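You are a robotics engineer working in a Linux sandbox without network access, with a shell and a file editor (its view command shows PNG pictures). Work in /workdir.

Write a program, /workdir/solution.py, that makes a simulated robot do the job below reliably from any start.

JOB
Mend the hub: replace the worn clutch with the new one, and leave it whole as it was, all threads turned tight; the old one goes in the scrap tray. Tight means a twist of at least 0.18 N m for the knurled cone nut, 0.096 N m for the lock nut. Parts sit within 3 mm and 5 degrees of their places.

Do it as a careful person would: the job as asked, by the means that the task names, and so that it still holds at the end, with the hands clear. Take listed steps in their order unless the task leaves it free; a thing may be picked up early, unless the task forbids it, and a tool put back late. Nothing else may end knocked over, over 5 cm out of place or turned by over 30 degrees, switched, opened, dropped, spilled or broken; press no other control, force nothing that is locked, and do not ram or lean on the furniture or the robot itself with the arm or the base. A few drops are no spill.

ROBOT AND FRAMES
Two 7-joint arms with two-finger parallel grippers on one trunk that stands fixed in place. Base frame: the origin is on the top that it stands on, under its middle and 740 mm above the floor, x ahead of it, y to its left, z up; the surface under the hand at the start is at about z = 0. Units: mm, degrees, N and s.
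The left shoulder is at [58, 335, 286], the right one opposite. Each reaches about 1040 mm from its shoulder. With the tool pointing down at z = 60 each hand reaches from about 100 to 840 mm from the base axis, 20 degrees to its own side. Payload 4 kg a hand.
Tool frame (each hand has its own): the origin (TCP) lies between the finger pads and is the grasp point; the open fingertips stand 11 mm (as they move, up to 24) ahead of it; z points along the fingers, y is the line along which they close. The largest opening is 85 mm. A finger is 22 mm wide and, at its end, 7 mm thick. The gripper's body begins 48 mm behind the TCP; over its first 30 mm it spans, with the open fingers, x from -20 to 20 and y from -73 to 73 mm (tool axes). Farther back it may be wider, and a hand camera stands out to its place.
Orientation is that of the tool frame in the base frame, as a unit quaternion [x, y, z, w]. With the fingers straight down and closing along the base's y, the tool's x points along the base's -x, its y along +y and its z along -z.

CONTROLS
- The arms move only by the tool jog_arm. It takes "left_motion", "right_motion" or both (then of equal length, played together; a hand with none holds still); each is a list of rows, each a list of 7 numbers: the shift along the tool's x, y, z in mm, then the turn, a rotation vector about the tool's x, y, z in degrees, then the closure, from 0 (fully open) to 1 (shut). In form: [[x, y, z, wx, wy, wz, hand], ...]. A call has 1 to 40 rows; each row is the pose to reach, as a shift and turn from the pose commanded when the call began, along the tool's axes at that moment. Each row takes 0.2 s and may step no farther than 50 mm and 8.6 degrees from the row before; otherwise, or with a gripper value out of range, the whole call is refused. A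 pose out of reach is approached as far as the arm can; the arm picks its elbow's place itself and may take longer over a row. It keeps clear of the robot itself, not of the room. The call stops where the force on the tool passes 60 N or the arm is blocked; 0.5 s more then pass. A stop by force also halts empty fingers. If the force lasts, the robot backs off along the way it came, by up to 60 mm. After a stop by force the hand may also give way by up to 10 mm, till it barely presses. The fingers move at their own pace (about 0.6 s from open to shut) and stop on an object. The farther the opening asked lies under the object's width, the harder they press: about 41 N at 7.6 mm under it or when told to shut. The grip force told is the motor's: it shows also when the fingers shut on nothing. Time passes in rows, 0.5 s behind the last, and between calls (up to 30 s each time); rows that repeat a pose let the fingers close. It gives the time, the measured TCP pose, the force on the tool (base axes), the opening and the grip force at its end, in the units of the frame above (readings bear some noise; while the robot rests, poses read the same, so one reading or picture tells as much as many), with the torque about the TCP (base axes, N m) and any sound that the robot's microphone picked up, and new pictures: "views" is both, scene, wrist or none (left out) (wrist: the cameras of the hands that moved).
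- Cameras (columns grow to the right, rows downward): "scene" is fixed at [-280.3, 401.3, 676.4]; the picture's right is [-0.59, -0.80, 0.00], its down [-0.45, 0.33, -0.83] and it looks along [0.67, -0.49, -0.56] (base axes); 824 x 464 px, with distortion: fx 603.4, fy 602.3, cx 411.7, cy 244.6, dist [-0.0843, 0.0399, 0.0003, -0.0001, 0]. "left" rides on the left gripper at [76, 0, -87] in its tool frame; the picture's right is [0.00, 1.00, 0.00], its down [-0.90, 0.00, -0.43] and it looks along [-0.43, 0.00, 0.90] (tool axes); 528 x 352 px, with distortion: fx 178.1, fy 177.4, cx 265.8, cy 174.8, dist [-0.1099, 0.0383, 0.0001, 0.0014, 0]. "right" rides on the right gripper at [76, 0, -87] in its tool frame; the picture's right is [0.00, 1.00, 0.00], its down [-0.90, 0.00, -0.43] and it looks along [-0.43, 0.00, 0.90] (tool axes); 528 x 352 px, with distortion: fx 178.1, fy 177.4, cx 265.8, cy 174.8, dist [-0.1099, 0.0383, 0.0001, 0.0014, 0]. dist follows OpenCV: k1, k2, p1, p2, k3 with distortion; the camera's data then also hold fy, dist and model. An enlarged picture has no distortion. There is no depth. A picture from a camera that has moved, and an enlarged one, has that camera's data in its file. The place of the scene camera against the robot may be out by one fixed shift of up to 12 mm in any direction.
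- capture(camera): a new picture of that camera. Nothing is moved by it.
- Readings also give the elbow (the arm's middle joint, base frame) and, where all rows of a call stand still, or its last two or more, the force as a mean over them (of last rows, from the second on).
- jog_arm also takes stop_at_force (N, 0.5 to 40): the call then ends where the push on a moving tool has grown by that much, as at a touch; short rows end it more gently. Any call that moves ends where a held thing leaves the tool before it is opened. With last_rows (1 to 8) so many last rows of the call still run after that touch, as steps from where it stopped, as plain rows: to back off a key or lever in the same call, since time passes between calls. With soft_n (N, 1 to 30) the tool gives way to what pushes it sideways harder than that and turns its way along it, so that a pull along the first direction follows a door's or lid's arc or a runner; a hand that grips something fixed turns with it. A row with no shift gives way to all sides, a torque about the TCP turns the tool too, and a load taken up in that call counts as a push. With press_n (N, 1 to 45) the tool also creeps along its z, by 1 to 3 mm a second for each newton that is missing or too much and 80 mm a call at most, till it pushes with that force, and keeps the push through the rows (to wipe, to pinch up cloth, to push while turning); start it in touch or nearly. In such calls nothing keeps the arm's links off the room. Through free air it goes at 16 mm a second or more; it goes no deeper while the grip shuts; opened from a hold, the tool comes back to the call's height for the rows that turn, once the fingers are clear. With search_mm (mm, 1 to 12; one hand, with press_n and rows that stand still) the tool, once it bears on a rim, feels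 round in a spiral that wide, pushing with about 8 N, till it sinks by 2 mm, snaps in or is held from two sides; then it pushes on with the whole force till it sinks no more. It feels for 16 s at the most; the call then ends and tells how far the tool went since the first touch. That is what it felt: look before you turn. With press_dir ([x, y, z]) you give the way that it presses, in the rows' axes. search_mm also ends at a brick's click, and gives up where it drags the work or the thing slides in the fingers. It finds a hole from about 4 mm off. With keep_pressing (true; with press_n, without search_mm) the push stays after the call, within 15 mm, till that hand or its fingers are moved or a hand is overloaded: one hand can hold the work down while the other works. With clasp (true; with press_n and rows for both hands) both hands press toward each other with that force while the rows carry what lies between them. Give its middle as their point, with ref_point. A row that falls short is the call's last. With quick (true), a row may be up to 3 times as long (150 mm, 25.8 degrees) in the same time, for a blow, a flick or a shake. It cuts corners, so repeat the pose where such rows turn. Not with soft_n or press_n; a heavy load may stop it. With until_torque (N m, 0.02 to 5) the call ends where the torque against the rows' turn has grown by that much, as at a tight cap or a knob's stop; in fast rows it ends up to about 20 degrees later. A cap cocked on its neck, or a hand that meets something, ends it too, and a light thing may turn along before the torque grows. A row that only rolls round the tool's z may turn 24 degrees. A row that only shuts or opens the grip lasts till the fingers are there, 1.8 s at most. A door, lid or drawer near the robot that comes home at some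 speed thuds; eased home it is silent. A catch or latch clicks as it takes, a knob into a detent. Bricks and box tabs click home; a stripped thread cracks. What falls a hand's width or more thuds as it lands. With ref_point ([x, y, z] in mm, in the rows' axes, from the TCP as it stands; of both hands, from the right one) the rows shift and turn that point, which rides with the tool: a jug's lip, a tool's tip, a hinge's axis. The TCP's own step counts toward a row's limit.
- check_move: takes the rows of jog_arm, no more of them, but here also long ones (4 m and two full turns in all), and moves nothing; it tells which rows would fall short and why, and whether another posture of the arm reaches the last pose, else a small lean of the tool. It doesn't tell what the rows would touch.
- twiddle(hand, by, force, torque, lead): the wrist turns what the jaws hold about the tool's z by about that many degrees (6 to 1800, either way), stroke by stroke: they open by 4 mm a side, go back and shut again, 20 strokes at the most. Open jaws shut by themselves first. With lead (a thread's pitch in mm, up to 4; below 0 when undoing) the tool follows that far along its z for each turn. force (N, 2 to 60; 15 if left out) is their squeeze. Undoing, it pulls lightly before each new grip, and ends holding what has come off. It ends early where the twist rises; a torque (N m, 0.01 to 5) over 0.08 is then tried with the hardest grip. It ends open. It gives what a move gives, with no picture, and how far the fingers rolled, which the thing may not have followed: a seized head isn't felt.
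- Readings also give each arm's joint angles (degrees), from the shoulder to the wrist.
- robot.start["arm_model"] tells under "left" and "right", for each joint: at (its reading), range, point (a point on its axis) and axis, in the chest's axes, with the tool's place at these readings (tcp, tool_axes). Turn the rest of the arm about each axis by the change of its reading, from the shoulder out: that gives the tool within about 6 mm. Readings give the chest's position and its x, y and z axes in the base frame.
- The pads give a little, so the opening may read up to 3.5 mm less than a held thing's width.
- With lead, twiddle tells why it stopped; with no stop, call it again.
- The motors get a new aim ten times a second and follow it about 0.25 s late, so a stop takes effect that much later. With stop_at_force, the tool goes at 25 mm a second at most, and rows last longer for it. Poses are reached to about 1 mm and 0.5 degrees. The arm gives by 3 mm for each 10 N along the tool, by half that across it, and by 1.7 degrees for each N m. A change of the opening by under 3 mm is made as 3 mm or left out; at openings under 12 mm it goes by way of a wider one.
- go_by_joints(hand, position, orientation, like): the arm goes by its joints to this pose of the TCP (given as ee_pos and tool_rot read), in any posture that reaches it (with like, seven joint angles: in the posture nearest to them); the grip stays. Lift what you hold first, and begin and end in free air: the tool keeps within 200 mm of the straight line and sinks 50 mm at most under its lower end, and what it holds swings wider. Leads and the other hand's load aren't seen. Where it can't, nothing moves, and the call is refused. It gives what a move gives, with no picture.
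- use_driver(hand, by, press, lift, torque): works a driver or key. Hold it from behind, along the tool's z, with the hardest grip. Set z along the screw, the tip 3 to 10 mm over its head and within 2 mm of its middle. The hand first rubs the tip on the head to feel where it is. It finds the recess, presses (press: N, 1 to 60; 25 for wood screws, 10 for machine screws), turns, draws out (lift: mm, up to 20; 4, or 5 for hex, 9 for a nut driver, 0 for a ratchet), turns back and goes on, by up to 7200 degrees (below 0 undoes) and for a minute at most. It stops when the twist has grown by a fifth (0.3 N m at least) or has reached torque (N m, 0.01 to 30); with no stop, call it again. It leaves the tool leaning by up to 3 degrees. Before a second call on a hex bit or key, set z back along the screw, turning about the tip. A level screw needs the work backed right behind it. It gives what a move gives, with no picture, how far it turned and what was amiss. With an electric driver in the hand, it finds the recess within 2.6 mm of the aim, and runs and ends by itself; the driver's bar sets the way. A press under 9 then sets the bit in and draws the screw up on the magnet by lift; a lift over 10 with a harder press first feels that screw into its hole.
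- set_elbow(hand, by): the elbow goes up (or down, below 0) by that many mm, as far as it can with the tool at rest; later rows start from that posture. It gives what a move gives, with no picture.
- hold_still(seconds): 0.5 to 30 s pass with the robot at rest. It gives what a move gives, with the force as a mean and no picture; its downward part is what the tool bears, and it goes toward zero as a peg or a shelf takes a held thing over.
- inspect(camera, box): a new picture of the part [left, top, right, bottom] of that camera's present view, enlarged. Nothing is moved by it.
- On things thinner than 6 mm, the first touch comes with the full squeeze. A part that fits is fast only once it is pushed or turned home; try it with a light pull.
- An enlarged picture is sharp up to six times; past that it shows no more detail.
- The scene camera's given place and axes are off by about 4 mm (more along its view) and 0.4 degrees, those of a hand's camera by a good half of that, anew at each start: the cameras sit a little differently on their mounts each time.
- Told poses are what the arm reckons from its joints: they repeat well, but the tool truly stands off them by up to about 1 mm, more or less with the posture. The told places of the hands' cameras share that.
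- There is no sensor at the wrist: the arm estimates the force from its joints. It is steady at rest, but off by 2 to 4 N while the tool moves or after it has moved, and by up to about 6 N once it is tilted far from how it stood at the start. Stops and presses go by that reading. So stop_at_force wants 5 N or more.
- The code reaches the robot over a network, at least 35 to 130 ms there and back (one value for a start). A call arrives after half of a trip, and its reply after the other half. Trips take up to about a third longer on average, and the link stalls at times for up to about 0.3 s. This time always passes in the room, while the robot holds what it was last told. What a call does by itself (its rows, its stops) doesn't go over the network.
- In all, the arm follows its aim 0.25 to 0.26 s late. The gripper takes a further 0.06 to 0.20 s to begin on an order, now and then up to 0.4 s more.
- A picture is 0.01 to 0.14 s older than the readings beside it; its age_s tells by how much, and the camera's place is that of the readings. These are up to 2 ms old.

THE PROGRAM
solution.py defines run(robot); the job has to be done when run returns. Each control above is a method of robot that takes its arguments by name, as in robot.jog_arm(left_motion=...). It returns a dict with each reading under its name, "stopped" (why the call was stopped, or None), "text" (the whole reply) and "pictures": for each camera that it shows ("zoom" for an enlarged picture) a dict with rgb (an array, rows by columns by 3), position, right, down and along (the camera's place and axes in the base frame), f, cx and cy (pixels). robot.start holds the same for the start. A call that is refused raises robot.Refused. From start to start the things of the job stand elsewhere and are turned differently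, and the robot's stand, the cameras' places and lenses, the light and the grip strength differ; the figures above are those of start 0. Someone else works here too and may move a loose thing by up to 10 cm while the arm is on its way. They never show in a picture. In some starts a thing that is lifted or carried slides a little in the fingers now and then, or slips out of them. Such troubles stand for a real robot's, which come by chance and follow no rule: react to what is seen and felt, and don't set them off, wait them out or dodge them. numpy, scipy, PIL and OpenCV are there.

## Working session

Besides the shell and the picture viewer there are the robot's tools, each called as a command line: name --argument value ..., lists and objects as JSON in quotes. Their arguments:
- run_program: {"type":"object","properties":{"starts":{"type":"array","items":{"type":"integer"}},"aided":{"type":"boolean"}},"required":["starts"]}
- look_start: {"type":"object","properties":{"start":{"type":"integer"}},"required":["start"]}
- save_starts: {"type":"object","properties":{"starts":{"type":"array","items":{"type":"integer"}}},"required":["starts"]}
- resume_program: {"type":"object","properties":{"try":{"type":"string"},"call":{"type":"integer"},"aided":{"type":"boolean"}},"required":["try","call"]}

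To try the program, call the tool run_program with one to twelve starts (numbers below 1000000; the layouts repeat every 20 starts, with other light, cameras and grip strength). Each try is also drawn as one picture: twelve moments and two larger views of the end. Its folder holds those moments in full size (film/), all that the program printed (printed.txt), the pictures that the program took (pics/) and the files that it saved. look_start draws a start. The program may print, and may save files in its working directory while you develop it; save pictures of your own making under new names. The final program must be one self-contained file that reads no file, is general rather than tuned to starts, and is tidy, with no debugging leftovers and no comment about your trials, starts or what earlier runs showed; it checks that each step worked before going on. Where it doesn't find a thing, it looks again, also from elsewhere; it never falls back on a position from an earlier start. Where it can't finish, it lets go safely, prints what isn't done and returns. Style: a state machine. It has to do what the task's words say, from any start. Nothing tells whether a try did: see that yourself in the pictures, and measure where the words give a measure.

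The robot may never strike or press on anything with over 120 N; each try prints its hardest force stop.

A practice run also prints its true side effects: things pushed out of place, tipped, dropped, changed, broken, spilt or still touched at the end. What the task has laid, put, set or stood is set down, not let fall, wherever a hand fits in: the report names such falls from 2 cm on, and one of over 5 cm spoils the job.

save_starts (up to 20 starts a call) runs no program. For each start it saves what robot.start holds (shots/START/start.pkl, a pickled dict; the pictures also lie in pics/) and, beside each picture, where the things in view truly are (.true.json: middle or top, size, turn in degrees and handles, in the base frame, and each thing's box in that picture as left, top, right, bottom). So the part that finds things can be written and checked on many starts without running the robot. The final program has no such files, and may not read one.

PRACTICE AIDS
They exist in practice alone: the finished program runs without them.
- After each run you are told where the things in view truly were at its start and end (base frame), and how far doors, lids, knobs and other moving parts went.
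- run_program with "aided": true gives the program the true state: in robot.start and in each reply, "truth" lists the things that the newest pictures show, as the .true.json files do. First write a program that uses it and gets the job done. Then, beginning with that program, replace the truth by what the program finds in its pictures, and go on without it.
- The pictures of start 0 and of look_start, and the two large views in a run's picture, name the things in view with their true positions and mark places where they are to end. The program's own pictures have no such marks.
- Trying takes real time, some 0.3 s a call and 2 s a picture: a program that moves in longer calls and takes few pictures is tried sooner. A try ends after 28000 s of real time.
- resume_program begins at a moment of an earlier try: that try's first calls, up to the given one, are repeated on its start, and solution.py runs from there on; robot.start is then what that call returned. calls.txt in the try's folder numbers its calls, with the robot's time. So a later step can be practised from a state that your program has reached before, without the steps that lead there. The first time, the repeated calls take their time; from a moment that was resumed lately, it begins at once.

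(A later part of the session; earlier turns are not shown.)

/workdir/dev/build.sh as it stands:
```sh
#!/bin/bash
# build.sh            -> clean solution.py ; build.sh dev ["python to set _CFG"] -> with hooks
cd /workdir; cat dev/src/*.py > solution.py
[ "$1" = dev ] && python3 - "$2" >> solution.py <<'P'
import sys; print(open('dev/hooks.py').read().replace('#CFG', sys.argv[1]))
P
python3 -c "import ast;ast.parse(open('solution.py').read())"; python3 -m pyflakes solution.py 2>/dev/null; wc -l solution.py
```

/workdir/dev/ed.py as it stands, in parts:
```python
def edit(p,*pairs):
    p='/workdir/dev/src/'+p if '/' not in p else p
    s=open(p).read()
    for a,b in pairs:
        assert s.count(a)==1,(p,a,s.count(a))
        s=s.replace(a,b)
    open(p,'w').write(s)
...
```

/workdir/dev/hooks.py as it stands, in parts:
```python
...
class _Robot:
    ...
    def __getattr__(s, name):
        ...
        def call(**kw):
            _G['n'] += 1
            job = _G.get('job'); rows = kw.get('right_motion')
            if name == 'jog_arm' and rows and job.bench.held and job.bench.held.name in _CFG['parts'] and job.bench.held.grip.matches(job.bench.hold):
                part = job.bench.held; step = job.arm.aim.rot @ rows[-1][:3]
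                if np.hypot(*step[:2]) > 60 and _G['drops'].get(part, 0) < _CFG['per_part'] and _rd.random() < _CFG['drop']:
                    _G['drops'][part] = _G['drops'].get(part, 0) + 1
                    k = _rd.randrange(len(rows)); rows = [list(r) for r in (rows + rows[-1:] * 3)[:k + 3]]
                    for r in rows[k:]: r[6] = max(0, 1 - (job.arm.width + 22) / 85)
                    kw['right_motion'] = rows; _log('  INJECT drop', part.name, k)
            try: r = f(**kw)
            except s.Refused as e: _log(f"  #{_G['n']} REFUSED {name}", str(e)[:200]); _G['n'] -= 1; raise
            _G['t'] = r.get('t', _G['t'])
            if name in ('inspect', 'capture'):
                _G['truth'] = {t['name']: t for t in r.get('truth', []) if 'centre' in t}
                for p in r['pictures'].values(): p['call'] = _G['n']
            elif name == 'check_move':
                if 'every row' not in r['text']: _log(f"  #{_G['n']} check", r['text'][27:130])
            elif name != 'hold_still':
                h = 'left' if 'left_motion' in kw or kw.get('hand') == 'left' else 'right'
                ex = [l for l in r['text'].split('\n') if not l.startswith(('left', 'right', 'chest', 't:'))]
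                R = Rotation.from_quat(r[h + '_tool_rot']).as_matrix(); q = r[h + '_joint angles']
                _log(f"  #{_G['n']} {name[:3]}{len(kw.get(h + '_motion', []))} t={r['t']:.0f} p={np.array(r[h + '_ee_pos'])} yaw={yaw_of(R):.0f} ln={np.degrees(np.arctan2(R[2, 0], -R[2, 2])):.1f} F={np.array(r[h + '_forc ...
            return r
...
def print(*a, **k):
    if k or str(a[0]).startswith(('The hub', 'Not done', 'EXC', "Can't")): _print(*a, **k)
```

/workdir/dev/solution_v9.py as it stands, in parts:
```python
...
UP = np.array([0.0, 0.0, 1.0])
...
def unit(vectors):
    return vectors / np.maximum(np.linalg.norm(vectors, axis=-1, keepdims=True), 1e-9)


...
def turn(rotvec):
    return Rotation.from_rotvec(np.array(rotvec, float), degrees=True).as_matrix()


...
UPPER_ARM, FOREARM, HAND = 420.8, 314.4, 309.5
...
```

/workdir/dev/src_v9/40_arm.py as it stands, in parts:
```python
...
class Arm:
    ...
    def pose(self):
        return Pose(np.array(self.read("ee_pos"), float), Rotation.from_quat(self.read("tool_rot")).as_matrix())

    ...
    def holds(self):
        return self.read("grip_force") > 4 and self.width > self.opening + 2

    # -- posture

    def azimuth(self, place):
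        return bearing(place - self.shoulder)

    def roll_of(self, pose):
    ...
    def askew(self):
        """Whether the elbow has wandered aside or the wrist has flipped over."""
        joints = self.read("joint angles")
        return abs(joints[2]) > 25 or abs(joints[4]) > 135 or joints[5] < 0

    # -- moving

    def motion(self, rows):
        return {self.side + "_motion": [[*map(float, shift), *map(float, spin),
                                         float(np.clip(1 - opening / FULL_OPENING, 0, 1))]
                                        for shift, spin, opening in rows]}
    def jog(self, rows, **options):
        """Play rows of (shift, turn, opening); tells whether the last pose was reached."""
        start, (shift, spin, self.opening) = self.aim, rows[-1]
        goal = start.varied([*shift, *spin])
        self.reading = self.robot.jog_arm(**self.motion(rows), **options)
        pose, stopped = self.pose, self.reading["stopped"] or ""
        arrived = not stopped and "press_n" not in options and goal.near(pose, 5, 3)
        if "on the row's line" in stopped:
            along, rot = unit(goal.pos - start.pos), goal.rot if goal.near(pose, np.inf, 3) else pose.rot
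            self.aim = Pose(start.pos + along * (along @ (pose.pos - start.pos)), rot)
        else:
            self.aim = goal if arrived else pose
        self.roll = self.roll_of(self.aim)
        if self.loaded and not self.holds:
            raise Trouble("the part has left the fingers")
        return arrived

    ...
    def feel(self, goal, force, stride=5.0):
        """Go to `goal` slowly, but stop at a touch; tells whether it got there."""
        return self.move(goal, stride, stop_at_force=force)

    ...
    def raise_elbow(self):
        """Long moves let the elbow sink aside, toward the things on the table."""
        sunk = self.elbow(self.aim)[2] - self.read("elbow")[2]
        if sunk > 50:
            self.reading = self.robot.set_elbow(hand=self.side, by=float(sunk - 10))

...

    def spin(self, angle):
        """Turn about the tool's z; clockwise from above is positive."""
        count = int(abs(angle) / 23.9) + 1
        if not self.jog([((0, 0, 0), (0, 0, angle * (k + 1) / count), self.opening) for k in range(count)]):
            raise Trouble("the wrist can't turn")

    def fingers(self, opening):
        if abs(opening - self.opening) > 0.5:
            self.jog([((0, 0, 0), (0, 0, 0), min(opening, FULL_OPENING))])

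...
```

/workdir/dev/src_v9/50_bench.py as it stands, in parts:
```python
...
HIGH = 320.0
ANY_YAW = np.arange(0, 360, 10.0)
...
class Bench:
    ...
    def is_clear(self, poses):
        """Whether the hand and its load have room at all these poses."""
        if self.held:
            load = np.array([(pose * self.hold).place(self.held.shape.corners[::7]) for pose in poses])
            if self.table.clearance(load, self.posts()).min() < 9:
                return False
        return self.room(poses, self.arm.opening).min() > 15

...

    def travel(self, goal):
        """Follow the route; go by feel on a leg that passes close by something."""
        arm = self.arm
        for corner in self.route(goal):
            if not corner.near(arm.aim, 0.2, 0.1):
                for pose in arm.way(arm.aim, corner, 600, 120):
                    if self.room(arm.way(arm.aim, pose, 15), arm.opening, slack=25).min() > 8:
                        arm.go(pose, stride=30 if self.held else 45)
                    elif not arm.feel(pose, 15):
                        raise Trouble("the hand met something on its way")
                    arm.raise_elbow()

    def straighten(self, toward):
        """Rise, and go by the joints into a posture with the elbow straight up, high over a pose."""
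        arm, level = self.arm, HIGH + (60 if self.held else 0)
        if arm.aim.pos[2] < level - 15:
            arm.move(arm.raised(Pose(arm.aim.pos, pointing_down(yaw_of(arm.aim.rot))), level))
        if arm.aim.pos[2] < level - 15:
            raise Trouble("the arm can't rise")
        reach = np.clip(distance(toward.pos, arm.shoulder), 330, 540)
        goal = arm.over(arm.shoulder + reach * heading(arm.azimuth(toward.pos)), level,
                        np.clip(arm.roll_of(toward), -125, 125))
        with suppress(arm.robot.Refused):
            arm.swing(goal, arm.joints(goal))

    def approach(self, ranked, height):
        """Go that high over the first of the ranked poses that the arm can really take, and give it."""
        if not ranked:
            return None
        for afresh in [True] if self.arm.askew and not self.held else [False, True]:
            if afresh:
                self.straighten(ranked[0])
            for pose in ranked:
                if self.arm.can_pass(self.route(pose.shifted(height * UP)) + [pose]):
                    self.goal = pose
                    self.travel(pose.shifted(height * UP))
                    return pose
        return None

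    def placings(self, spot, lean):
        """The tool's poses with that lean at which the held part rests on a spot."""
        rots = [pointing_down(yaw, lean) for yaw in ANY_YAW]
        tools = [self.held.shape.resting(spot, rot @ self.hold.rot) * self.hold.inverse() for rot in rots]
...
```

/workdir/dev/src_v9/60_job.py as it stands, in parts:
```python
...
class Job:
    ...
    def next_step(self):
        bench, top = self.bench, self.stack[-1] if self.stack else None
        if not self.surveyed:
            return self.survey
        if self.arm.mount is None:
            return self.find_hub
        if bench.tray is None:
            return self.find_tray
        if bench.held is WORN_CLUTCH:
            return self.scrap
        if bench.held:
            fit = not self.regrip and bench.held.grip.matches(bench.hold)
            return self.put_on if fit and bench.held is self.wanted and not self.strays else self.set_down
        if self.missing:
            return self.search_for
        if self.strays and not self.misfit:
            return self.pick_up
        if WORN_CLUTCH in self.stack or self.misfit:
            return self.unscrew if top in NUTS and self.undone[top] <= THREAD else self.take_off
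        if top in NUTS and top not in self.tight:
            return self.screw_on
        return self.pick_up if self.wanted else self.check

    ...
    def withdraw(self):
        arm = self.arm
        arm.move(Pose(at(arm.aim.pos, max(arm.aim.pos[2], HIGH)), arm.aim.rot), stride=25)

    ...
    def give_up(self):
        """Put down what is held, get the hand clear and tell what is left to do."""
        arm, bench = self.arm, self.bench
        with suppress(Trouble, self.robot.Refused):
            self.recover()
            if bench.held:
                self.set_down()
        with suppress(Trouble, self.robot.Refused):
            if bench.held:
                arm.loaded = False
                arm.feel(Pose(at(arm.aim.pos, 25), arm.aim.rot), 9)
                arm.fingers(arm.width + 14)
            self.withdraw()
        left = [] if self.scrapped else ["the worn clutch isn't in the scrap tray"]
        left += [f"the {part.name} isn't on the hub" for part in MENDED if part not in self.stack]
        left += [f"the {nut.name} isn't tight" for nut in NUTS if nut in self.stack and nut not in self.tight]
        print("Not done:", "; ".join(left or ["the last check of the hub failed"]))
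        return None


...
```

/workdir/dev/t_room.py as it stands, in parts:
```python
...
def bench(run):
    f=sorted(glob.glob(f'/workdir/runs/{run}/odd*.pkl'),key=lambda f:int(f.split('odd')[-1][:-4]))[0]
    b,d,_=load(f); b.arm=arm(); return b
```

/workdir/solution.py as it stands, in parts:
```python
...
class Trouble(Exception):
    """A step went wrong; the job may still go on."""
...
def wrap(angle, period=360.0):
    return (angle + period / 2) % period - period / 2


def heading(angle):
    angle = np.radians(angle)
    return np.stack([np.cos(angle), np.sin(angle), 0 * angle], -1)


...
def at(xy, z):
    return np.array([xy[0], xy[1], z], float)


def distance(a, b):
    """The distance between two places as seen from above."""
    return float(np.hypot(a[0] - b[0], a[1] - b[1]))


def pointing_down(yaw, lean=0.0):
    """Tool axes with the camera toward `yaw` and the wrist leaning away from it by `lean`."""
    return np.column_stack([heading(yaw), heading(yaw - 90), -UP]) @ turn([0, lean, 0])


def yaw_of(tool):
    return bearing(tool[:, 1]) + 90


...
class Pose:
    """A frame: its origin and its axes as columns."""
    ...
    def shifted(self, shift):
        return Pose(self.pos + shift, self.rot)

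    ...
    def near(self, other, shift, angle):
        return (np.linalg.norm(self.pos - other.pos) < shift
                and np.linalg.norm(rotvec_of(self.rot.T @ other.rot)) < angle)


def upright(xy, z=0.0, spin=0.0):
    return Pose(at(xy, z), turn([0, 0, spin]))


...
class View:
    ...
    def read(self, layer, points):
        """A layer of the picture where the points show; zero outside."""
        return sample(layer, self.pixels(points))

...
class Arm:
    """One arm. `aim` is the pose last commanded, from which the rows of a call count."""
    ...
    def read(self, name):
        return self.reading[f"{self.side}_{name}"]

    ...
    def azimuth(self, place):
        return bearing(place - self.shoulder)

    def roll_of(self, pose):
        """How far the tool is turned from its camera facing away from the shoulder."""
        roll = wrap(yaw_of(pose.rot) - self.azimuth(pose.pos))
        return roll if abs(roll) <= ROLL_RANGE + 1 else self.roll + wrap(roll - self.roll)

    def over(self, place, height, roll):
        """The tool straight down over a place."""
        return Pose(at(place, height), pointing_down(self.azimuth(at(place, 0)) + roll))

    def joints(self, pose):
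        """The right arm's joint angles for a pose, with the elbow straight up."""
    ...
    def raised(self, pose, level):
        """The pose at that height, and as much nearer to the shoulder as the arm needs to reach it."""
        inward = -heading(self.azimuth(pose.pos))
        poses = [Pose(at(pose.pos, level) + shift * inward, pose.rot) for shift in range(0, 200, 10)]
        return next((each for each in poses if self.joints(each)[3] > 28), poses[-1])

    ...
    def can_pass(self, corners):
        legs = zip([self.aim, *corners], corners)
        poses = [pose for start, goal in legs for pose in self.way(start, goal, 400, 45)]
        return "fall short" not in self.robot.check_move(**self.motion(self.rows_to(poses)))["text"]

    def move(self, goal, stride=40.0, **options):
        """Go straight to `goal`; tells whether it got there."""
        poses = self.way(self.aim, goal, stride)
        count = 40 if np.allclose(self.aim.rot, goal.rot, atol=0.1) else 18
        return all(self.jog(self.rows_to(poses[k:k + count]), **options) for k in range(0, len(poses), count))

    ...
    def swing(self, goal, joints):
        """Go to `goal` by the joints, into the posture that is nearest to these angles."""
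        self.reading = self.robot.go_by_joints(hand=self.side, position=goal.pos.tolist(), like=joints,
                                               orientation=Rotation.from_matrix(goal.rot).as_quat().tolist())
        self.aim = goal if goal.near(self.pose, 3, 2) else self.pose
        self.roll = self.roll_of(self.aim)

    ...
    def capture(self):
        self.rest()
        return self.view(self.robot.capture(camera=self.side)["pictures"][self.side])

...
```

```bash
cd /workdir && cat dev/src/*.py > solution.py && cat >> solution.py <<'P'


def run(robot):
    class W:
        Refused = robot.Refused
        def __getattr__(s, name):
            def call(**kw):
                try:
                    r = getattr(robot, name)(**kw)
                except robot.Refused as e:
                    print(name, "REFUSED", str(e)[:200]); raise
                if name == "check_move": print(name, r["text"][:150])
                else: print(name, r["t"], r["right_ee_pos"], r["right_joint angles"], r["right_elbow"], r["right_width"], r["stopped"], [l[:150] for l in r["text"].split("\n") if "out of reach" in l])
                return r
            return call
    w = W()
    pic = robot.capture(camera="right")
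    w.start = {**robot.hold_still(seconds=0.5), "pictures": pic["pictures"], "chest position": [0, 0, 286.],
               "arm_model": {"right": {"point": [[60, -335, 0], [0, 0, 0]]}}}
    arm = Arm(w, "right"); arm.opening = 21.6; arm.roll = wrap(yaw_of(arm.aim.rot) - arm.azimuth(arm.aim.pos))
    print("roll", arm.roll, "natural", np.round(arm.joints(arm.aim)))
    up = Pose(at(arm.aim.pos, 380), arm.aim.rot)
    print(arm.can_pass([up]), arm.can_pass([arm.raised(arm.aim, 380)]))
    for a in range(0, 360, 45): arm.can_pass([up.shifted(70 * heading(a))])
    print(arm.move(up))
    toward = arm.aim
    reach = np.clip(distance(toward.pos, arm.shoulder), 330, 540)
    goal = arm.over(arm.shoulder + reach * heading(arm.azimuth(toward.pos)), 380, np.clip(arm.roll_of(toward), -125, 125))
    print("like", np.round(arm.joints(goal)))
    with suppress(robot.Refused):
        arm.swing(goal, arm.joints(goal))
P
```

```text
(no output)
```

resume_program --try "043_start211" --call 229

```text
start 211: the program ran to its end; ended at 469 s after 14 calls; force stops 0; side effects: hub clutch is still touched; picture: runs/045_start211/film.png
truly, at the start (base frame, mm): clutch middle [166.0, -62.0, 12.0], turned -140.0 degrees; hub shell middle [160.0, 100.0, 74.0], turned -90.0 degrees; sprocket driver middle [160.0, 100.0, 112.0], turned -90.0 degrees; knurled cone nut middle [160.0, 100.0, 134.0], turned -90.0 degrees; lock nut middle [160.0, 100.0, 145.0], turned -90.0 degrees; scrap tray top [201.0, -252.0, 4.0], turned -81.0 degrees; hub leaflet middle [438.0, 129.0, 133.0], turned -99.0 degrees; scrap tray middle [201.0, -252.0, 14.0], turned -81.0 degrees
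truly, at the end (base frame, mm): brake sleeve middle [160.0, 100.0, 56.0], turned -90.0 degrees; clutch middle [161.0, 101.0, 364.0], turned 69.0 degrees; hub shell middle [241.0, -79.0, 37.0], turned -119.0 degrees; sprocket driver middle [380.0, -290.0, 16.0], turned -150.0 degrees; knurled cone nut middle [450.0, -210.0, 6.0], turned 59.0 degrees; lock nut middle [351.0, -190.0, 5.0], turned 100.0 degrees; worn clutch middle [200.0, -248.0, 16.0], turned 37.0 degrees; hub leaflet middle [438.0, 129.0, 133.0], turned -99.0 degrees
roll 53.93580311220782 natural [ 53.  14.   0. 109. -42.  56. 100.]
check_move every row is in reach
check_move every row is in reach
True True
check_move every row is in reach
check_move right hand would fall short: row 1 (row 1: joint 1 at its end (1 is at the shoulder); short by 114.0 mm and 0.0 degrees; another posture of the arm re
check_move right hand would fall short: row 1 (row 1: joint 1 at its end (1 is at the shoulder); short by 123.0 mm and 0.0 degrees; another posture of the arm re
check_move right hand would fall short: row 1 (row 1: joint 1 at its end (1 is at the shoulder); short by 121.0 mm and 0.0 degrees; another posture of the arm re
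check_move every row is in reach
check_move every row is in reach
check_move every row is in reach
check_move every row is in reach
jog_arm 469.2 [165.3, 95.3, 380.1] [171.5, -35.5, 81.1, 96.7, 12.1, 62.5, 43.4] [298.0, -354.9, 632.0] 32.9 None []
True
like [76. 18.  0. 72. -0. 91. 54.]
go_by_joints REFUSED it found no way there; nothing moved
```

```bash
cd /workdir && cp dev/solution_v9.py solution.py
```

```text
(no output)
```

```bash
cd /workdir && cat > dev/t_swing.py <<'P'
import sys; sys.path.insert(0,'/workdir/dev')
import numpy as np
from solution_v9 import *
S=np.array([60,-335,286.])
def fk(q):
    R=turn(q[0]*UP)@turn([0,q[1],0]); e=S+R@(UPPER_ARM*UP)
    R=R@turn(-q[2]*UP*SG)@turn([0,q[3],0]); w=e+R@(FOREARM*UP)
    R=R@turn(-q[4]*UP)@turn([0,q[5],0]); return e,w,w+R@(HAND*UP)
q0=np.array([171.5,-35.5,81.1,96.7,12.1,62.5,43.4])
for SG in (1,-1): print(SG,np.round(fk(q0)))
SG=1 if np.linalg.norm(fk(q0)[2]-[165,95,380])>50 else -1
SG=-SG if np.linalg.norm(fk(q0)[2]-[165,95,380])>50 else SG
print(SG,np.round(fk(q0)))
class A(Arm):
    def __init__(s): s.shoulder=S; s.roll=0
a=A()
for az in (76,50,25,0):
  for reach in (330,440):
    for z in (380,450):
        g=a.over(S+reach*heading(az),z,54); q1=np.array(a.joints(g))
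        P=np.array([fk(q0+t*(q1-q0))[2] for t in np.linspace(0,1,41)]); d=unit(P[-1]-P[0])
        t=np.clip((P-P[0])@d,0,np.linalg.norm(P[-1]-P[0]))
        print(az,reach,z,np.round(q1),'dev',np.linalg.norm(P-P[0]-t[:,None]*d,axis=1).max().round(),'sink',(min(P[0,2],P[-1,2])-P[:,2].min()).round(),'minx',P[:,0].min().round(), 'mid',P[20].round())
P
python3 dev/t_swing.py; grep -h "REFUSED go_by" runs/0*/log.txt | cut -c1-100 | wc -l; grep -c "go_0" runs/03[67]*/log.txt | awk -F: '{s+=$2} END {print s}'; grep -B1 "REFUSED go_by" runs/0[23]*/log.txt | grep q3567 | cut -c1-220 | tail -20
```

```text
1 [[ 302. -371.  629.]
 [ 287.  -57.  627.]
 [ 174.   79.  373.]]
-1 [[ 302. -371.  629.]
 [ 196. -667.  627.]
 [ -41. -733.  439.]]
1 [[ 302. -371.  629.]
 [ 287.  -57.  627.]
 [ 174.   79.  373.]]
76 330 380 [76.  2.  0. 91. -0. 87. 54.] dev 81.0 sink 0.0 minx 139.0 mid [158.   1. 456.]
76 330 450 [ 76.   3.   0.  78.  -0. 100.  54.] dev 53.0 sink 0.0 minx 139.0 mid [164.  -5. 491.]
76 440 380 [76. 17.  0. 72. -0. 90. 54.] dev 121.0 sink 0.0 minx 146.0 mid [157.  48. 490.]
76 440 450 [ 76.  19.   0.  58.  -0. 104.  54.] dev 93.0 sink 0.0 minx 143.0 mid [159.  42. 528.]
50 330 380 [50.  2.  0. 91. -0. 87. 54.] dev 80.0 sink 0.0 minx 174.0 mid [231. -29. 456.]
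50 330 450 [ 50.   3.   0.  78.  -0. 100.  54.] dev 60.0 sink 0.0 minx 174.0 mid [235. -37. 491.]
50 440 380 [50. 17.  0. 72. -0. 90. 54.] dev 120.0 sink 0.0 minx 174.0 mid [240.  17. 490.]
50 440 450 [ 50.  19.   0.  58.  -0. 104.  54.] dev 114.0 sink 0.0 minx 174.0 mid [241.  10. 528.]
25 330 380 [25.  2.  0. 91. -0. 87. 54.] dev 82.0 sink 0.0 minx 174.0 mid [293. -73. 456.]
25 330 450 [ 25.   3.   0.  78.  -0. 100.  54.] dev 71.0 sink 0.0 minx 174.0 mid [296. -82. 491.]
25 440 380 [25. 17.  0. 72. -0. 90. 54.] dev 116.0 sink 0.0 minx 174.0 mid [312. -31. 490.]
25 440 450 [ 25.  19.   0.  58.  -0. 104.  54.] dev 115.0 sink 0.0 minx 174.0 mid [311. -37. 528.]
0 330 380 [ 0.  2.  0. 91. -0. 87. 54.] dev 98.0 sink 0.0 minx 174.0 mid [ 344. -130.  456.]
0 330 450 [  0.   3.   0.  78.  -0. 100.  54.] dev 91.0 sink 0.0 minx 174.0 mid [ 345. -139.  491.]
0 440 380 [ 0. 17.  0. 72. -0. 90. 54.] dev 125.0 sink 0.0 minx 174.0 mid [372. -92. 490.]
0 440 450 [  0.  19.   0.  58.  -0. 104.  54.] dev 124.0 sink 0.0 minx 174.0 mid [370. -99. 528.]
6
254
runs/022_start42/log.txt-  #514 jog5 t=800 p=[ -13.1 -138.7  320.3] yaw=20 ln=0.3 F=[ 1 -2  0] w=84.7 g=0 q3567=[-14, -3, 78, -84] ez=693 
runs/025_start73/log.txt-  #77 jog2 t=94 p=[ -17.7 -309.3  320.9] yaw=160 ln=0.1 F=[0 1 1] w=85.1 g=0 q3567=[-4, -2, 89, 5] ez=634 
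runs/025_start74/log.txt-  #302 jog3 t=732 p=[553.3  42.4 320.1] yaw=20 ln=0.4 F=[-2  0  0] w=85.3 g=0 q3567=[37, -28, 102, -6] ez=563 
runs/026_start118/log.txt-  #244 jog7 t=469 p=[110.2 130.  320. ] yaw=30 ln=0.0 F=[ 1  1 -1] w=49.9 g=0 q3567=[-132, -20, 85, -34] ez=659 
runs/031_start138/log.txt-  #232 jog7 t=476 p=[109.8 140.9 319.2] yaw=40 ln=0.0 F=[ 0 -2  1] w=50.2 g=0 tz=0.02 q3567=[-134, -20, 86, -24] ez=655 
runs/036_start151/log.txt-  #202 jog6 t=407 p=[ 201.3 -247.6  320. ] yaw=260 ln=-0.3 F=[ 0  2 -3] w=49.7 g=0 tz=0.08 q3567=[-142, 17, 84, -163] ez=656 
```

```bash
cd /workdir && cat > dev/exp_unwind.py <<'P'


def run(robot):
    class W:
        Refused = robot.Refused
        def __getattr__(s, name):
            def call(**kw):
                try:
                    r = getattr(robot, name)(**kw)
                except robot.Refused as e:
                    print(name, "REFUSED", np.round(kw.get("position", 0)), np.round(kw.get("like") or 0), str(e)[:60]); raise
                if name == "check_move": print(name, r["text"][:150])
                else: print(name, r["t"], r["right_ee_pos"], r["right_joint angles"], r["right_elbow"], r["right_width"], r["stopped"], [l[:150] for l in r["text"].split("\n") if "out of reach" in l])
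                return r
            return call
    w = W()
    pic = robot.capture(camera="right")
    w.start = {**robot.hold_still(seconds=0.5), "pictures": pic["pictures"], "chest position": [0, 0, 286.],
               "arm_model": {"right": {"point": [[60, -335, 0], [0, 0, 0]]}}}
    arm = Arm(w, "right"); arm.opening = 21.6; arm.roll = wrap(yaw_of(arm.aim.rot) - arm.azimuth(arm.aim.pos))
    arm.move(Pose(at(arm.aim.pos, 380), arm.aim.rot))
    BODY
P
cat > dev/exp.sh <<'P'
#!/bin/bash
cd /workdir; python3 - "$1" <<'Q'
import sys,glob
src=''.join(open(f).read() for f in sorted(glob.glob('dev/src/*.py')))
open('solution.py','w').write(src+open('dev/exp_unwind.py').read().replace('BODY',sys.argv[1]))
Q
P
chmod +x dev/exp.sh; dev/exp.sh 'for z, reach, az in [(380, 440, 76), (450, 440, 76), (380, 330, 76), (380, 440, 50), (380, 330, 50), (380, 440, 25), (380, 330, 25), (380, 440, 0), (450, 400, 0)]:
        goal = arm.over(arm.shoulder + reach * heading(az), z, 54)
        with suppress(robot.Refused):
            arm.swing(goal, arm.joints(goal)); break'
```

```text
(no output)
```

resume_program --try "043_start211" --call 229

```text
start 211: the program ran to its end; ended at 474 s after 6 calls; force stops 0; side effects: hub clutch is still touched; picture: runs/046_start211/film.png
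truly, at the start (base frame, mm): clutch middle [166.0, -62.0, 12.0], turned -140.0 degrees; hub shell middle [160.0, 100.0, 74.0], turned -90.0 degrees; sprocket driver middle [160.0, 100.0, 112.0], turned -90.0 degrees; knurled cone nut middle [160.0, 100.0, 134.0], turned -90.0 degrees; lock nut middle [160.0, 100.0, 145.0], turned -90.0 degrees; scrap tray top [201.0, -252.0, 4.0], turned -81.0 degrees; hub leaflet middle [438.0, 129.0, 133.0], turned -99.0 degrees; scrap tray middle [201.0, -252.0, 14.0], turned -81.0 degrees
truly, at the end (base frame, mm): brake sleeve middle [160.0, 100.0, 56.0], turned -90.0 degrees; clutch middle [142.0, -17.0, 362.0], turned 65.0 degrees; hub shell middle [241.0, -79.0, 37.0], turned -119.0 degrees; sprocket driver middle [380.0, -290.0, 16.0], turned -150.0 degrees; knurled cone nut middle [450.0, -210.0, 6.0], turned 59.0 degrees; scrap tray top [201.0, -252.0, 4.0], turned -81.0 degrees; hub leaflet middle [438.0, 129.0, 133.0], turned -99.0 degrees; scrap tray middle [201.0, -252.0, 14.0], turned -81.0 degrees
jog_arm 468.0 [165.7, 95.2, 380.3] [171.4, -35.5, 81.1, 96.7, 12.1, 62.6, 43.4] [298.0, -354.9, 632.0] 32.9 None []
go_by_joints REFUSED [166.  92. 380.] [76. 17.  0. 72. -0. 90. 54.] it found no way there; nothing moved
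go_by_joints REFUSED [166.  92. 450.] [ 76.  19.   0.  58.  -0. 104.  54.] it found no way there; nothing moved
go_by_joints 474.4 [139.9, -14.1, 379.5] [79.4, 1.3, 4.1, 91.9, -0.4, 86.5, 55.0] [67.1, -321.1, 706.0] 32.9 None []
```

```bash
cd /workdir && cp dev/solution_v9.py solution.py
```

```text
(no output)
```

```bash
cd /workdir && cat dev/ed.py && python3 - <<'P'
import re
def edit(f, a, b):
    p='/workdir/dev/src/'+f; s=open(p).read(); assert s.count(a)==1,(f,a,s.count(a)); open(p,'w').write(s.replace(a,b))
edit('40_arm.py','''        return self.read("grip_force") > 4 and self.width > self.opening + 2
''','''        return self.read("grip_force") > 4 and self.width > self.opening + 2

    @property
    def touched(self):
        """Whether the last move ended at a touch."""
        return "on the row's line" in (self.reading["stopped"] or "")
''')
edit('40_arm.py','''        pose, stopped = self.pose, self.reading["stopped"] or ""
        arrived = not stopped and "press_n" not in options and goal.near(pose, 5, 3)
        if "on the row's line" in stopped:
''','''        pose = self.pose
        arrived = not self.reading["stopped"] and "press_n" not in options and goal.near(pose, 5, 3)
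        if self.touched:
''')
edit('40_arm.py','''        return abs(joints[2]) > 25 or abs(joints[4]) > 135 or joints[5] < 0
''','''        return abs(joints[2]) > 25 or abs(joints[4]) > 135 or joints[5] < 0

    @property
    def wound_up(self):
        """Whether the shoulder has turned nearly to its end."""
        return abs(self.read("joint angles")[0]) > 150
''')
edit('40_arm.py','''    def spin(self, angle):
''','''    def unwind(self, goal):
        """Swing to `goal`, into the posture with the elbow straight up; tells whether there was a way."""
        try:
            self.swing(goal, self.joints(goal))
        except self.robot.Refused:
            return False
        return True

    def spin(self, angle):
''')
edit('50_bench.py','''    def travel(self, goal):
        """Follow the route; go by feel on a leg that passes close by something."""
''','''    def travel(self, goal, afresh=False):
        """Follow the route; go by feel on a leg that passes close by something. Start afresh if the arm winds up."""
''')
edit('50_bench.py','''                    arm.raise_elbow()

    def straighten(self, toward):
        """Rise, and go by the joints into a posture with the elbow straight up, high over a pose."""
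        arm, level = self.arm, HIGH + (60 if self.held else 0)
        if arm.aim.pos[2] < level - 15:
            arm.move(arm.raised(Pose(arm.aim.pos, pointing_down(yaw_of(arm.aim.rot))), level))
        if arm.aim.pos[2] < level - 15:
            raise Trouble("the arm can't rise")
        reach = np.clip(distance(toward.pos, arm.shoulder), 330, 540)
        goal = arm.over(arm.shoulder + reach * heading(arm.azimuth(toward.pos)), level,
                        np.clip(arm.roll_of(toward), -125, 125))
        with suppress(arm.robot.Refused):
            arm.swing(goal, arm.joints(goal))
''','''                    arm.raise_elbow()
                    if arm.wound_up and not afresh:
                        self.straighten(goal)
                        self.travel(goal, afresh=True)
                        return

    def rise(self, level):
        """Get the hand up to a level. With a joint at its end, it may have to keep its lean or to go aside."""
        arm = self.arm
        if arm.aim.pos[2] < level - 15:
            arm.move(arm.raised(Pose(arm.aim.pos, pointing_down(yaw_of(arm.aim.rot))), level))
        for shift in (0 * UP, *(70 * heading(ANY_YAW[::4]))):
            goal = Pose(at(arm.aim.pos + shift, level), arm.aim.rot)
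            if arm.aim.pos[2] < level - 15 and self.is_clear([goal]) and arm.can_pass([goal]):
                arm.feel(goal, 15)
        if arm.aim.pos[2] < level - 15:
            raise Trouble("the arm can't rise")

    def straighten(self, toward):
        """Rise, and go by the joints into a posture with the elbow straight up, high over a pose.

        A twisted arm has to unwind nearer to the shoulder first, where its upper arm stands upright.
        """
        arm, level = self.arm, HIGH + (60 if self.held else 0)
        self.rise(level)
        way, roll = arm.azimuth(toward.pos), np.clip(arm.roll_of(toward), -125, 125)
        reach = np.clip(distance(toward.pos, arm.shoulder), 330, 540)
        goal, *detours = (arm.over(arm.shoulder + out * heading(angle), level, roll)
                          for out, angle in ((reach, way), (330, way), (330, way / 2), (330, 0)))
        if not arm.unwind(goal) and any(arm.unwind(detour) for detour in detours):
            arm.unwind(goal)
''')
edit('50_bench.py','''                    self.travel(pose.shifted(height * UP))
''','''                    self.travel(pose.shifted(height * UP), afresh)
''')
edit('60_job.py','''        """Put down what is held, get the hand clear and tell what is left to do."""
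''','''        """Put down what is held, but never let it fall; get the hand clear and tell what is left to do."""
''')
edit('60_job.py','''            if bench.held:
                arm.loaded = False
                arm.feel(Pose(at(arm.aim.pos, 25), arm.aim.rot), 9)
                arm.fingers(arm.width + 14)
            self.withdraw()
''','''            arm.loaded = False
            if bench.held and (arm.feel(Pose(at(arm.aim.pos, 25), arm.aim.rot), 9) or arm.touched):
                arm.fingers(arm.width + 14)
                bench.held = None
            self.withdraw()
''')
edit('60_job.py','''        print("Not done:", ''','''        left += [f"the {bench.held.name} is still in the hand"] if bench.held else []
        print("Not done:", ''')
p='/workdir/dev/hooks.py'; s=open(p).read()
s=s.replace("q3567={[round(q[i]) for i in (2, 4, 5, 6)]}","q12={[round(q[i]) for i in (0, 1)]} q3567={[round(q[i]) for i in (2, 4, 5, 6)]}")
open(p,'w').write(s)
P
cat dev/src/30_table.py; dev/build.sh; python3 dev/lint.py; cp dev/solution_v9.py solution.py
```

```text
def edit(p,*pairs):
    p='/workdir/dev/src/'+p if '/' not in p else p
    s=open(p).read()
    for a,b in pairs:
        assert s.count(a)==1,(p,a,s.count(a))
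        s=s.replace(a,b)
    open(p,'w').write(s)
def between(p,start,end,new):
    p='/workdir/dev/src/'+p if '/' not in p else p
    s=open(p).read(); assert s.count(start)==1,(start,s.count(start)); i=s.index(start); j=s.index(end,i+len(start))
    open(p,'w').write(s[:i]+new+s[j:])
# ---------------------------------------------------------------- the table

class Table:
    """What stands on the table, carved out of pictures: space seen against bare wood is empty."""
    CELL = 10.0
    XS, YS, ZS = np.arange(-200, 800, CELL), np.arange(-600, 550, CELL), np.arange(0, 290, CELL)
    GROUND = np.stack(np.meshgrid(XS, YS, [0.0], indexing="ij"), -1)[:, :, 0]

    def __init__(self):
        self.space = np.stack(np.meshgrid(self.XS, self.YS, self.ZS, indexing="ij"), -1)
        self.empty = np.zeros(self.space.shape[:3], bool)
        x, y = self.GROUND[..., 0], np.abs(self.GROUND[..., 1])
        mast = np.select([(x <= 20) & (y <= 20), (x <= 70) & (y <= 30), np.hypot(x, y) <= 50], [500.0, 115.0, 85.0])
        self.lowest, self.highest = mast, np.full(mast.shape, np.inf)
        self.views = []
        self.heights = self.room = None

    def add(self, view, before=None):
        colours = Colours(view, before)
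        self.views.append((view, colours))
        labels, _ = ndimage.label(cv2.morphologyEx(colours.wood.astype(np.uint8), cv2.MORPH_OPEN, disc(2)))
        large = np.bincount(labels.ravel()) > 400
        large[0] = False
        self.empty |= view.read(large[labels], self.space) > 0.9
        self.rebuild()

    def bound(self, cells, lowest=0.0, highest=np.inf):
        """Overrule the pictures on how high these cells are."""
        self.lowest[cells] = np.maximum(self.lowest[cells], lowest)
        self.highest[cells] = np.minimum(self.highest[cells], highest)
        self.rebuild()

    def rebuild(self):
        """Pile up what stands on the table. A thing may lean away from the robot, where it hides the wood."""
        nearer_x, nearer_y = (np.arange(len(line)) - np.sign(line).astype(int) for line in (self.XS, self.YS))
        layer, carved = ~self.empty[..., 0], np.zeros(self.lowest.shape)
        for k, level in enumerate(self.ZS):
            layer = layer & ~self.empty[..., k] & (self.highest > level)
            carved[layer] = level + self.CELL
            layer = layer | layer[nearer_x] | layer[:, nearer_y]
        self.heights = np.maximum(carved, self.lowest)
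        solid = np.arange(0, 600, self.CELL) < self.heights[..., None]
        self.room = ndimage.distance_transform_edt(~solid) * self.CELL - self.CELL / 2

    def within(self, xy, radius):
        return np.hypot(self.GROUND[..., 0] - xy[0], self.GROUND[..., 1] - xy[1]) <= radius

    def evidence(self, colour, height, since=0, until=None):
        """Per cell, the share of the views that show this colour at that height over it."""
        points, (votes, count) = self.GROUND + height * UP, np.zeros((2, *self.lowest.shape))
        for view, colours in self.views[since:until]:
            votes += view.read(getattr(colours, colour) * (view.covered == 0), points)
            count += view.read(view.covered == 0, points)
        return votes / np.maximum(count, 2.5)

    def peaks(self, scores, apart, least):
        """The places of the highest scores, best first."""
        scores = scores.copy()
        while scores.max() > least:
            place = self.GROUND[np.unravel_index(scores.argmax(), scores.shape)]
            scores[self.within(place, apart)] = least
            yield place

    def clearance(self, points, posts=(), slack=0.0):
        """How far points are from `posts`, each (x, y, radius, top), and from the map's things less `slack`."""
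        cells = (points - [self.XS[0], self.YS[0], 0]) / self.CELL
        room = ndimage.map_coordinates(self.room, np.moveaxis(cells, -1, 0), order=1, mode="nearest") + slack
        if len(posts):
            posts, points = np.array(posts), points[..., None, :]
            aside = np.linalg.norm(points[..., :2] - posts[:, :2], axis=-1) - posts[:, 2]
            room = np.minimum(room, np.hypot(aside.clip(0), (points[..., 2] - posts[:, 3]).clip(0)).min(axis=-1))
        return room


1933 solution.py
lint done 1933 lines
```

```bash
cd /workdir && sed -i 's/^    arm.move(Pose(at(arm.aim.pos, 380), arm.aim.rot))$//' dev/exp_unwind.py && dev/exp.sh 'b = Bench(arm); b.table.empty[:] = True; b.table.rebuild(); b.hub = at((160, 100), 0)
    b.held = NEW_CLUTCH; goal = NEW_CLUTCH.grip.tool(upright(b.hub, 168), yaw_of(arm.aim.rot)); b.hold = goal.inverse() * upright(b.hub, 168); arm.loaded = True
    b.straighten(goal); b.travel(goal, True)'
```

```text
(no output)
```

resume_program --try "043_start211" --call 229

```text
start 211: the program ran to its end; ended at 485 s after 10 calls; force stops 0; side effects: hub clutch is still touched; picture: runs/047_start211/film.png
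truly, at the start (base frame, mm): clutch middle [166.0, -62.0, 12.0], turned -140.0 degrees; hub shell middle [160.0, 100.0, 74.0], turned -90.0 degrees; sprocket driver middle [160.0, 100.0, 112.0], turned -90.0 degrees; knurled cone nut middle [160.0, 100.0, 134.0], turned -90.0 degrees; lock nut middle [160.0, 100.0, 145.0], turned -90.0 degrees; scrap tray top [201.0, -252.0, 4.0], turned -81.0 degrees; hub leaflet middle [438.0, 129.0, 133.0], turned -99.0 degrees; scrap tray middle [201.0, -252.0, 14.0], turned -81.0 degrees
truly, at the end (base frame, mm): brake sleeve middle [160.0, 100.0, 56.0], turned -90.0 degrees; clutch middle [160.0, 99.0, 179.0], turned 70.0 degrees; hub shell middle [241.0, -79.0, 37.0], turned -119.0 degrees; sprocket driver middle [380.0, -290.0, 16.0], turned -150.0 degrees; knurled cone nut middle [450.0, -210.0, 6.0], turned 59.0 degrees; hub leaflet middle [438.0, 129.0, 133.0], turned -99.0 degrees; scrap tray middle [201.0, -252.0, 14.0], turned -81.0 degrees
jog_arm 467.7 [165.4, 95.5, 274.5] [175.2, -38.7, 92.4, 110.5, 14.8, 45.4, 47.6] [318.0, -338.9, 618.0] 32.9 None ['right hand out of reach, approached as far as the arm can: row 1 (row 1: joint 1 at its end (1 is at the shoulder); short by 20.0 mm and 7.0 degrees)']
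check_move every row is in reach
jog_arm 472.8 [165.5, 95.5, 380.0] [171.0, -33.8, 82.8, 96.7, 9.4, 62.1, 46.0] [288.0, -354.8, 639.0] 32.9 None []
go_by_joints REFUSED [165.  94. 380.] [76. 18.  0. 72. -0. 90. 54.] it found no way there; nothing moved
go_by_joints 479.0 [138.1, -14.2, 379.2] [77.7, 1.5, 2.2, 91.7, -0.3, 86.8, 54.9] [68.0, -320.0, 706.0] 32.9 None []
go_by_joints 481.3 [164.0, 93.8, 379.9] [76.8, 16.8, 1.4, 73.0, -0.7, 90.1, 55.0] [93.1, -212.9, 688.8] 32.9 None []
jog_arm 482.9 [164.4, 93.6, 380.2] [55.1, 7.5, 3.1, 95.3, -36.6, 72.9, 88.0] [96.0, -287.9, 702.9] 32.9 None []
jog_arm 485.1 [164.7, 93.4, 195.8] [50.8, 20.7, -2.2, 116.4, -49.2, 46.3, 113.6] [157.9, -218.1, 679.0] 32.9 None []
```

```bash
cd /workdir && cp dev/solution_v9.py solution.py
```

```text
(no output)
```

```bash
cd /workdir && dev/build.sh dev
```

```text
2126 solution.py
```

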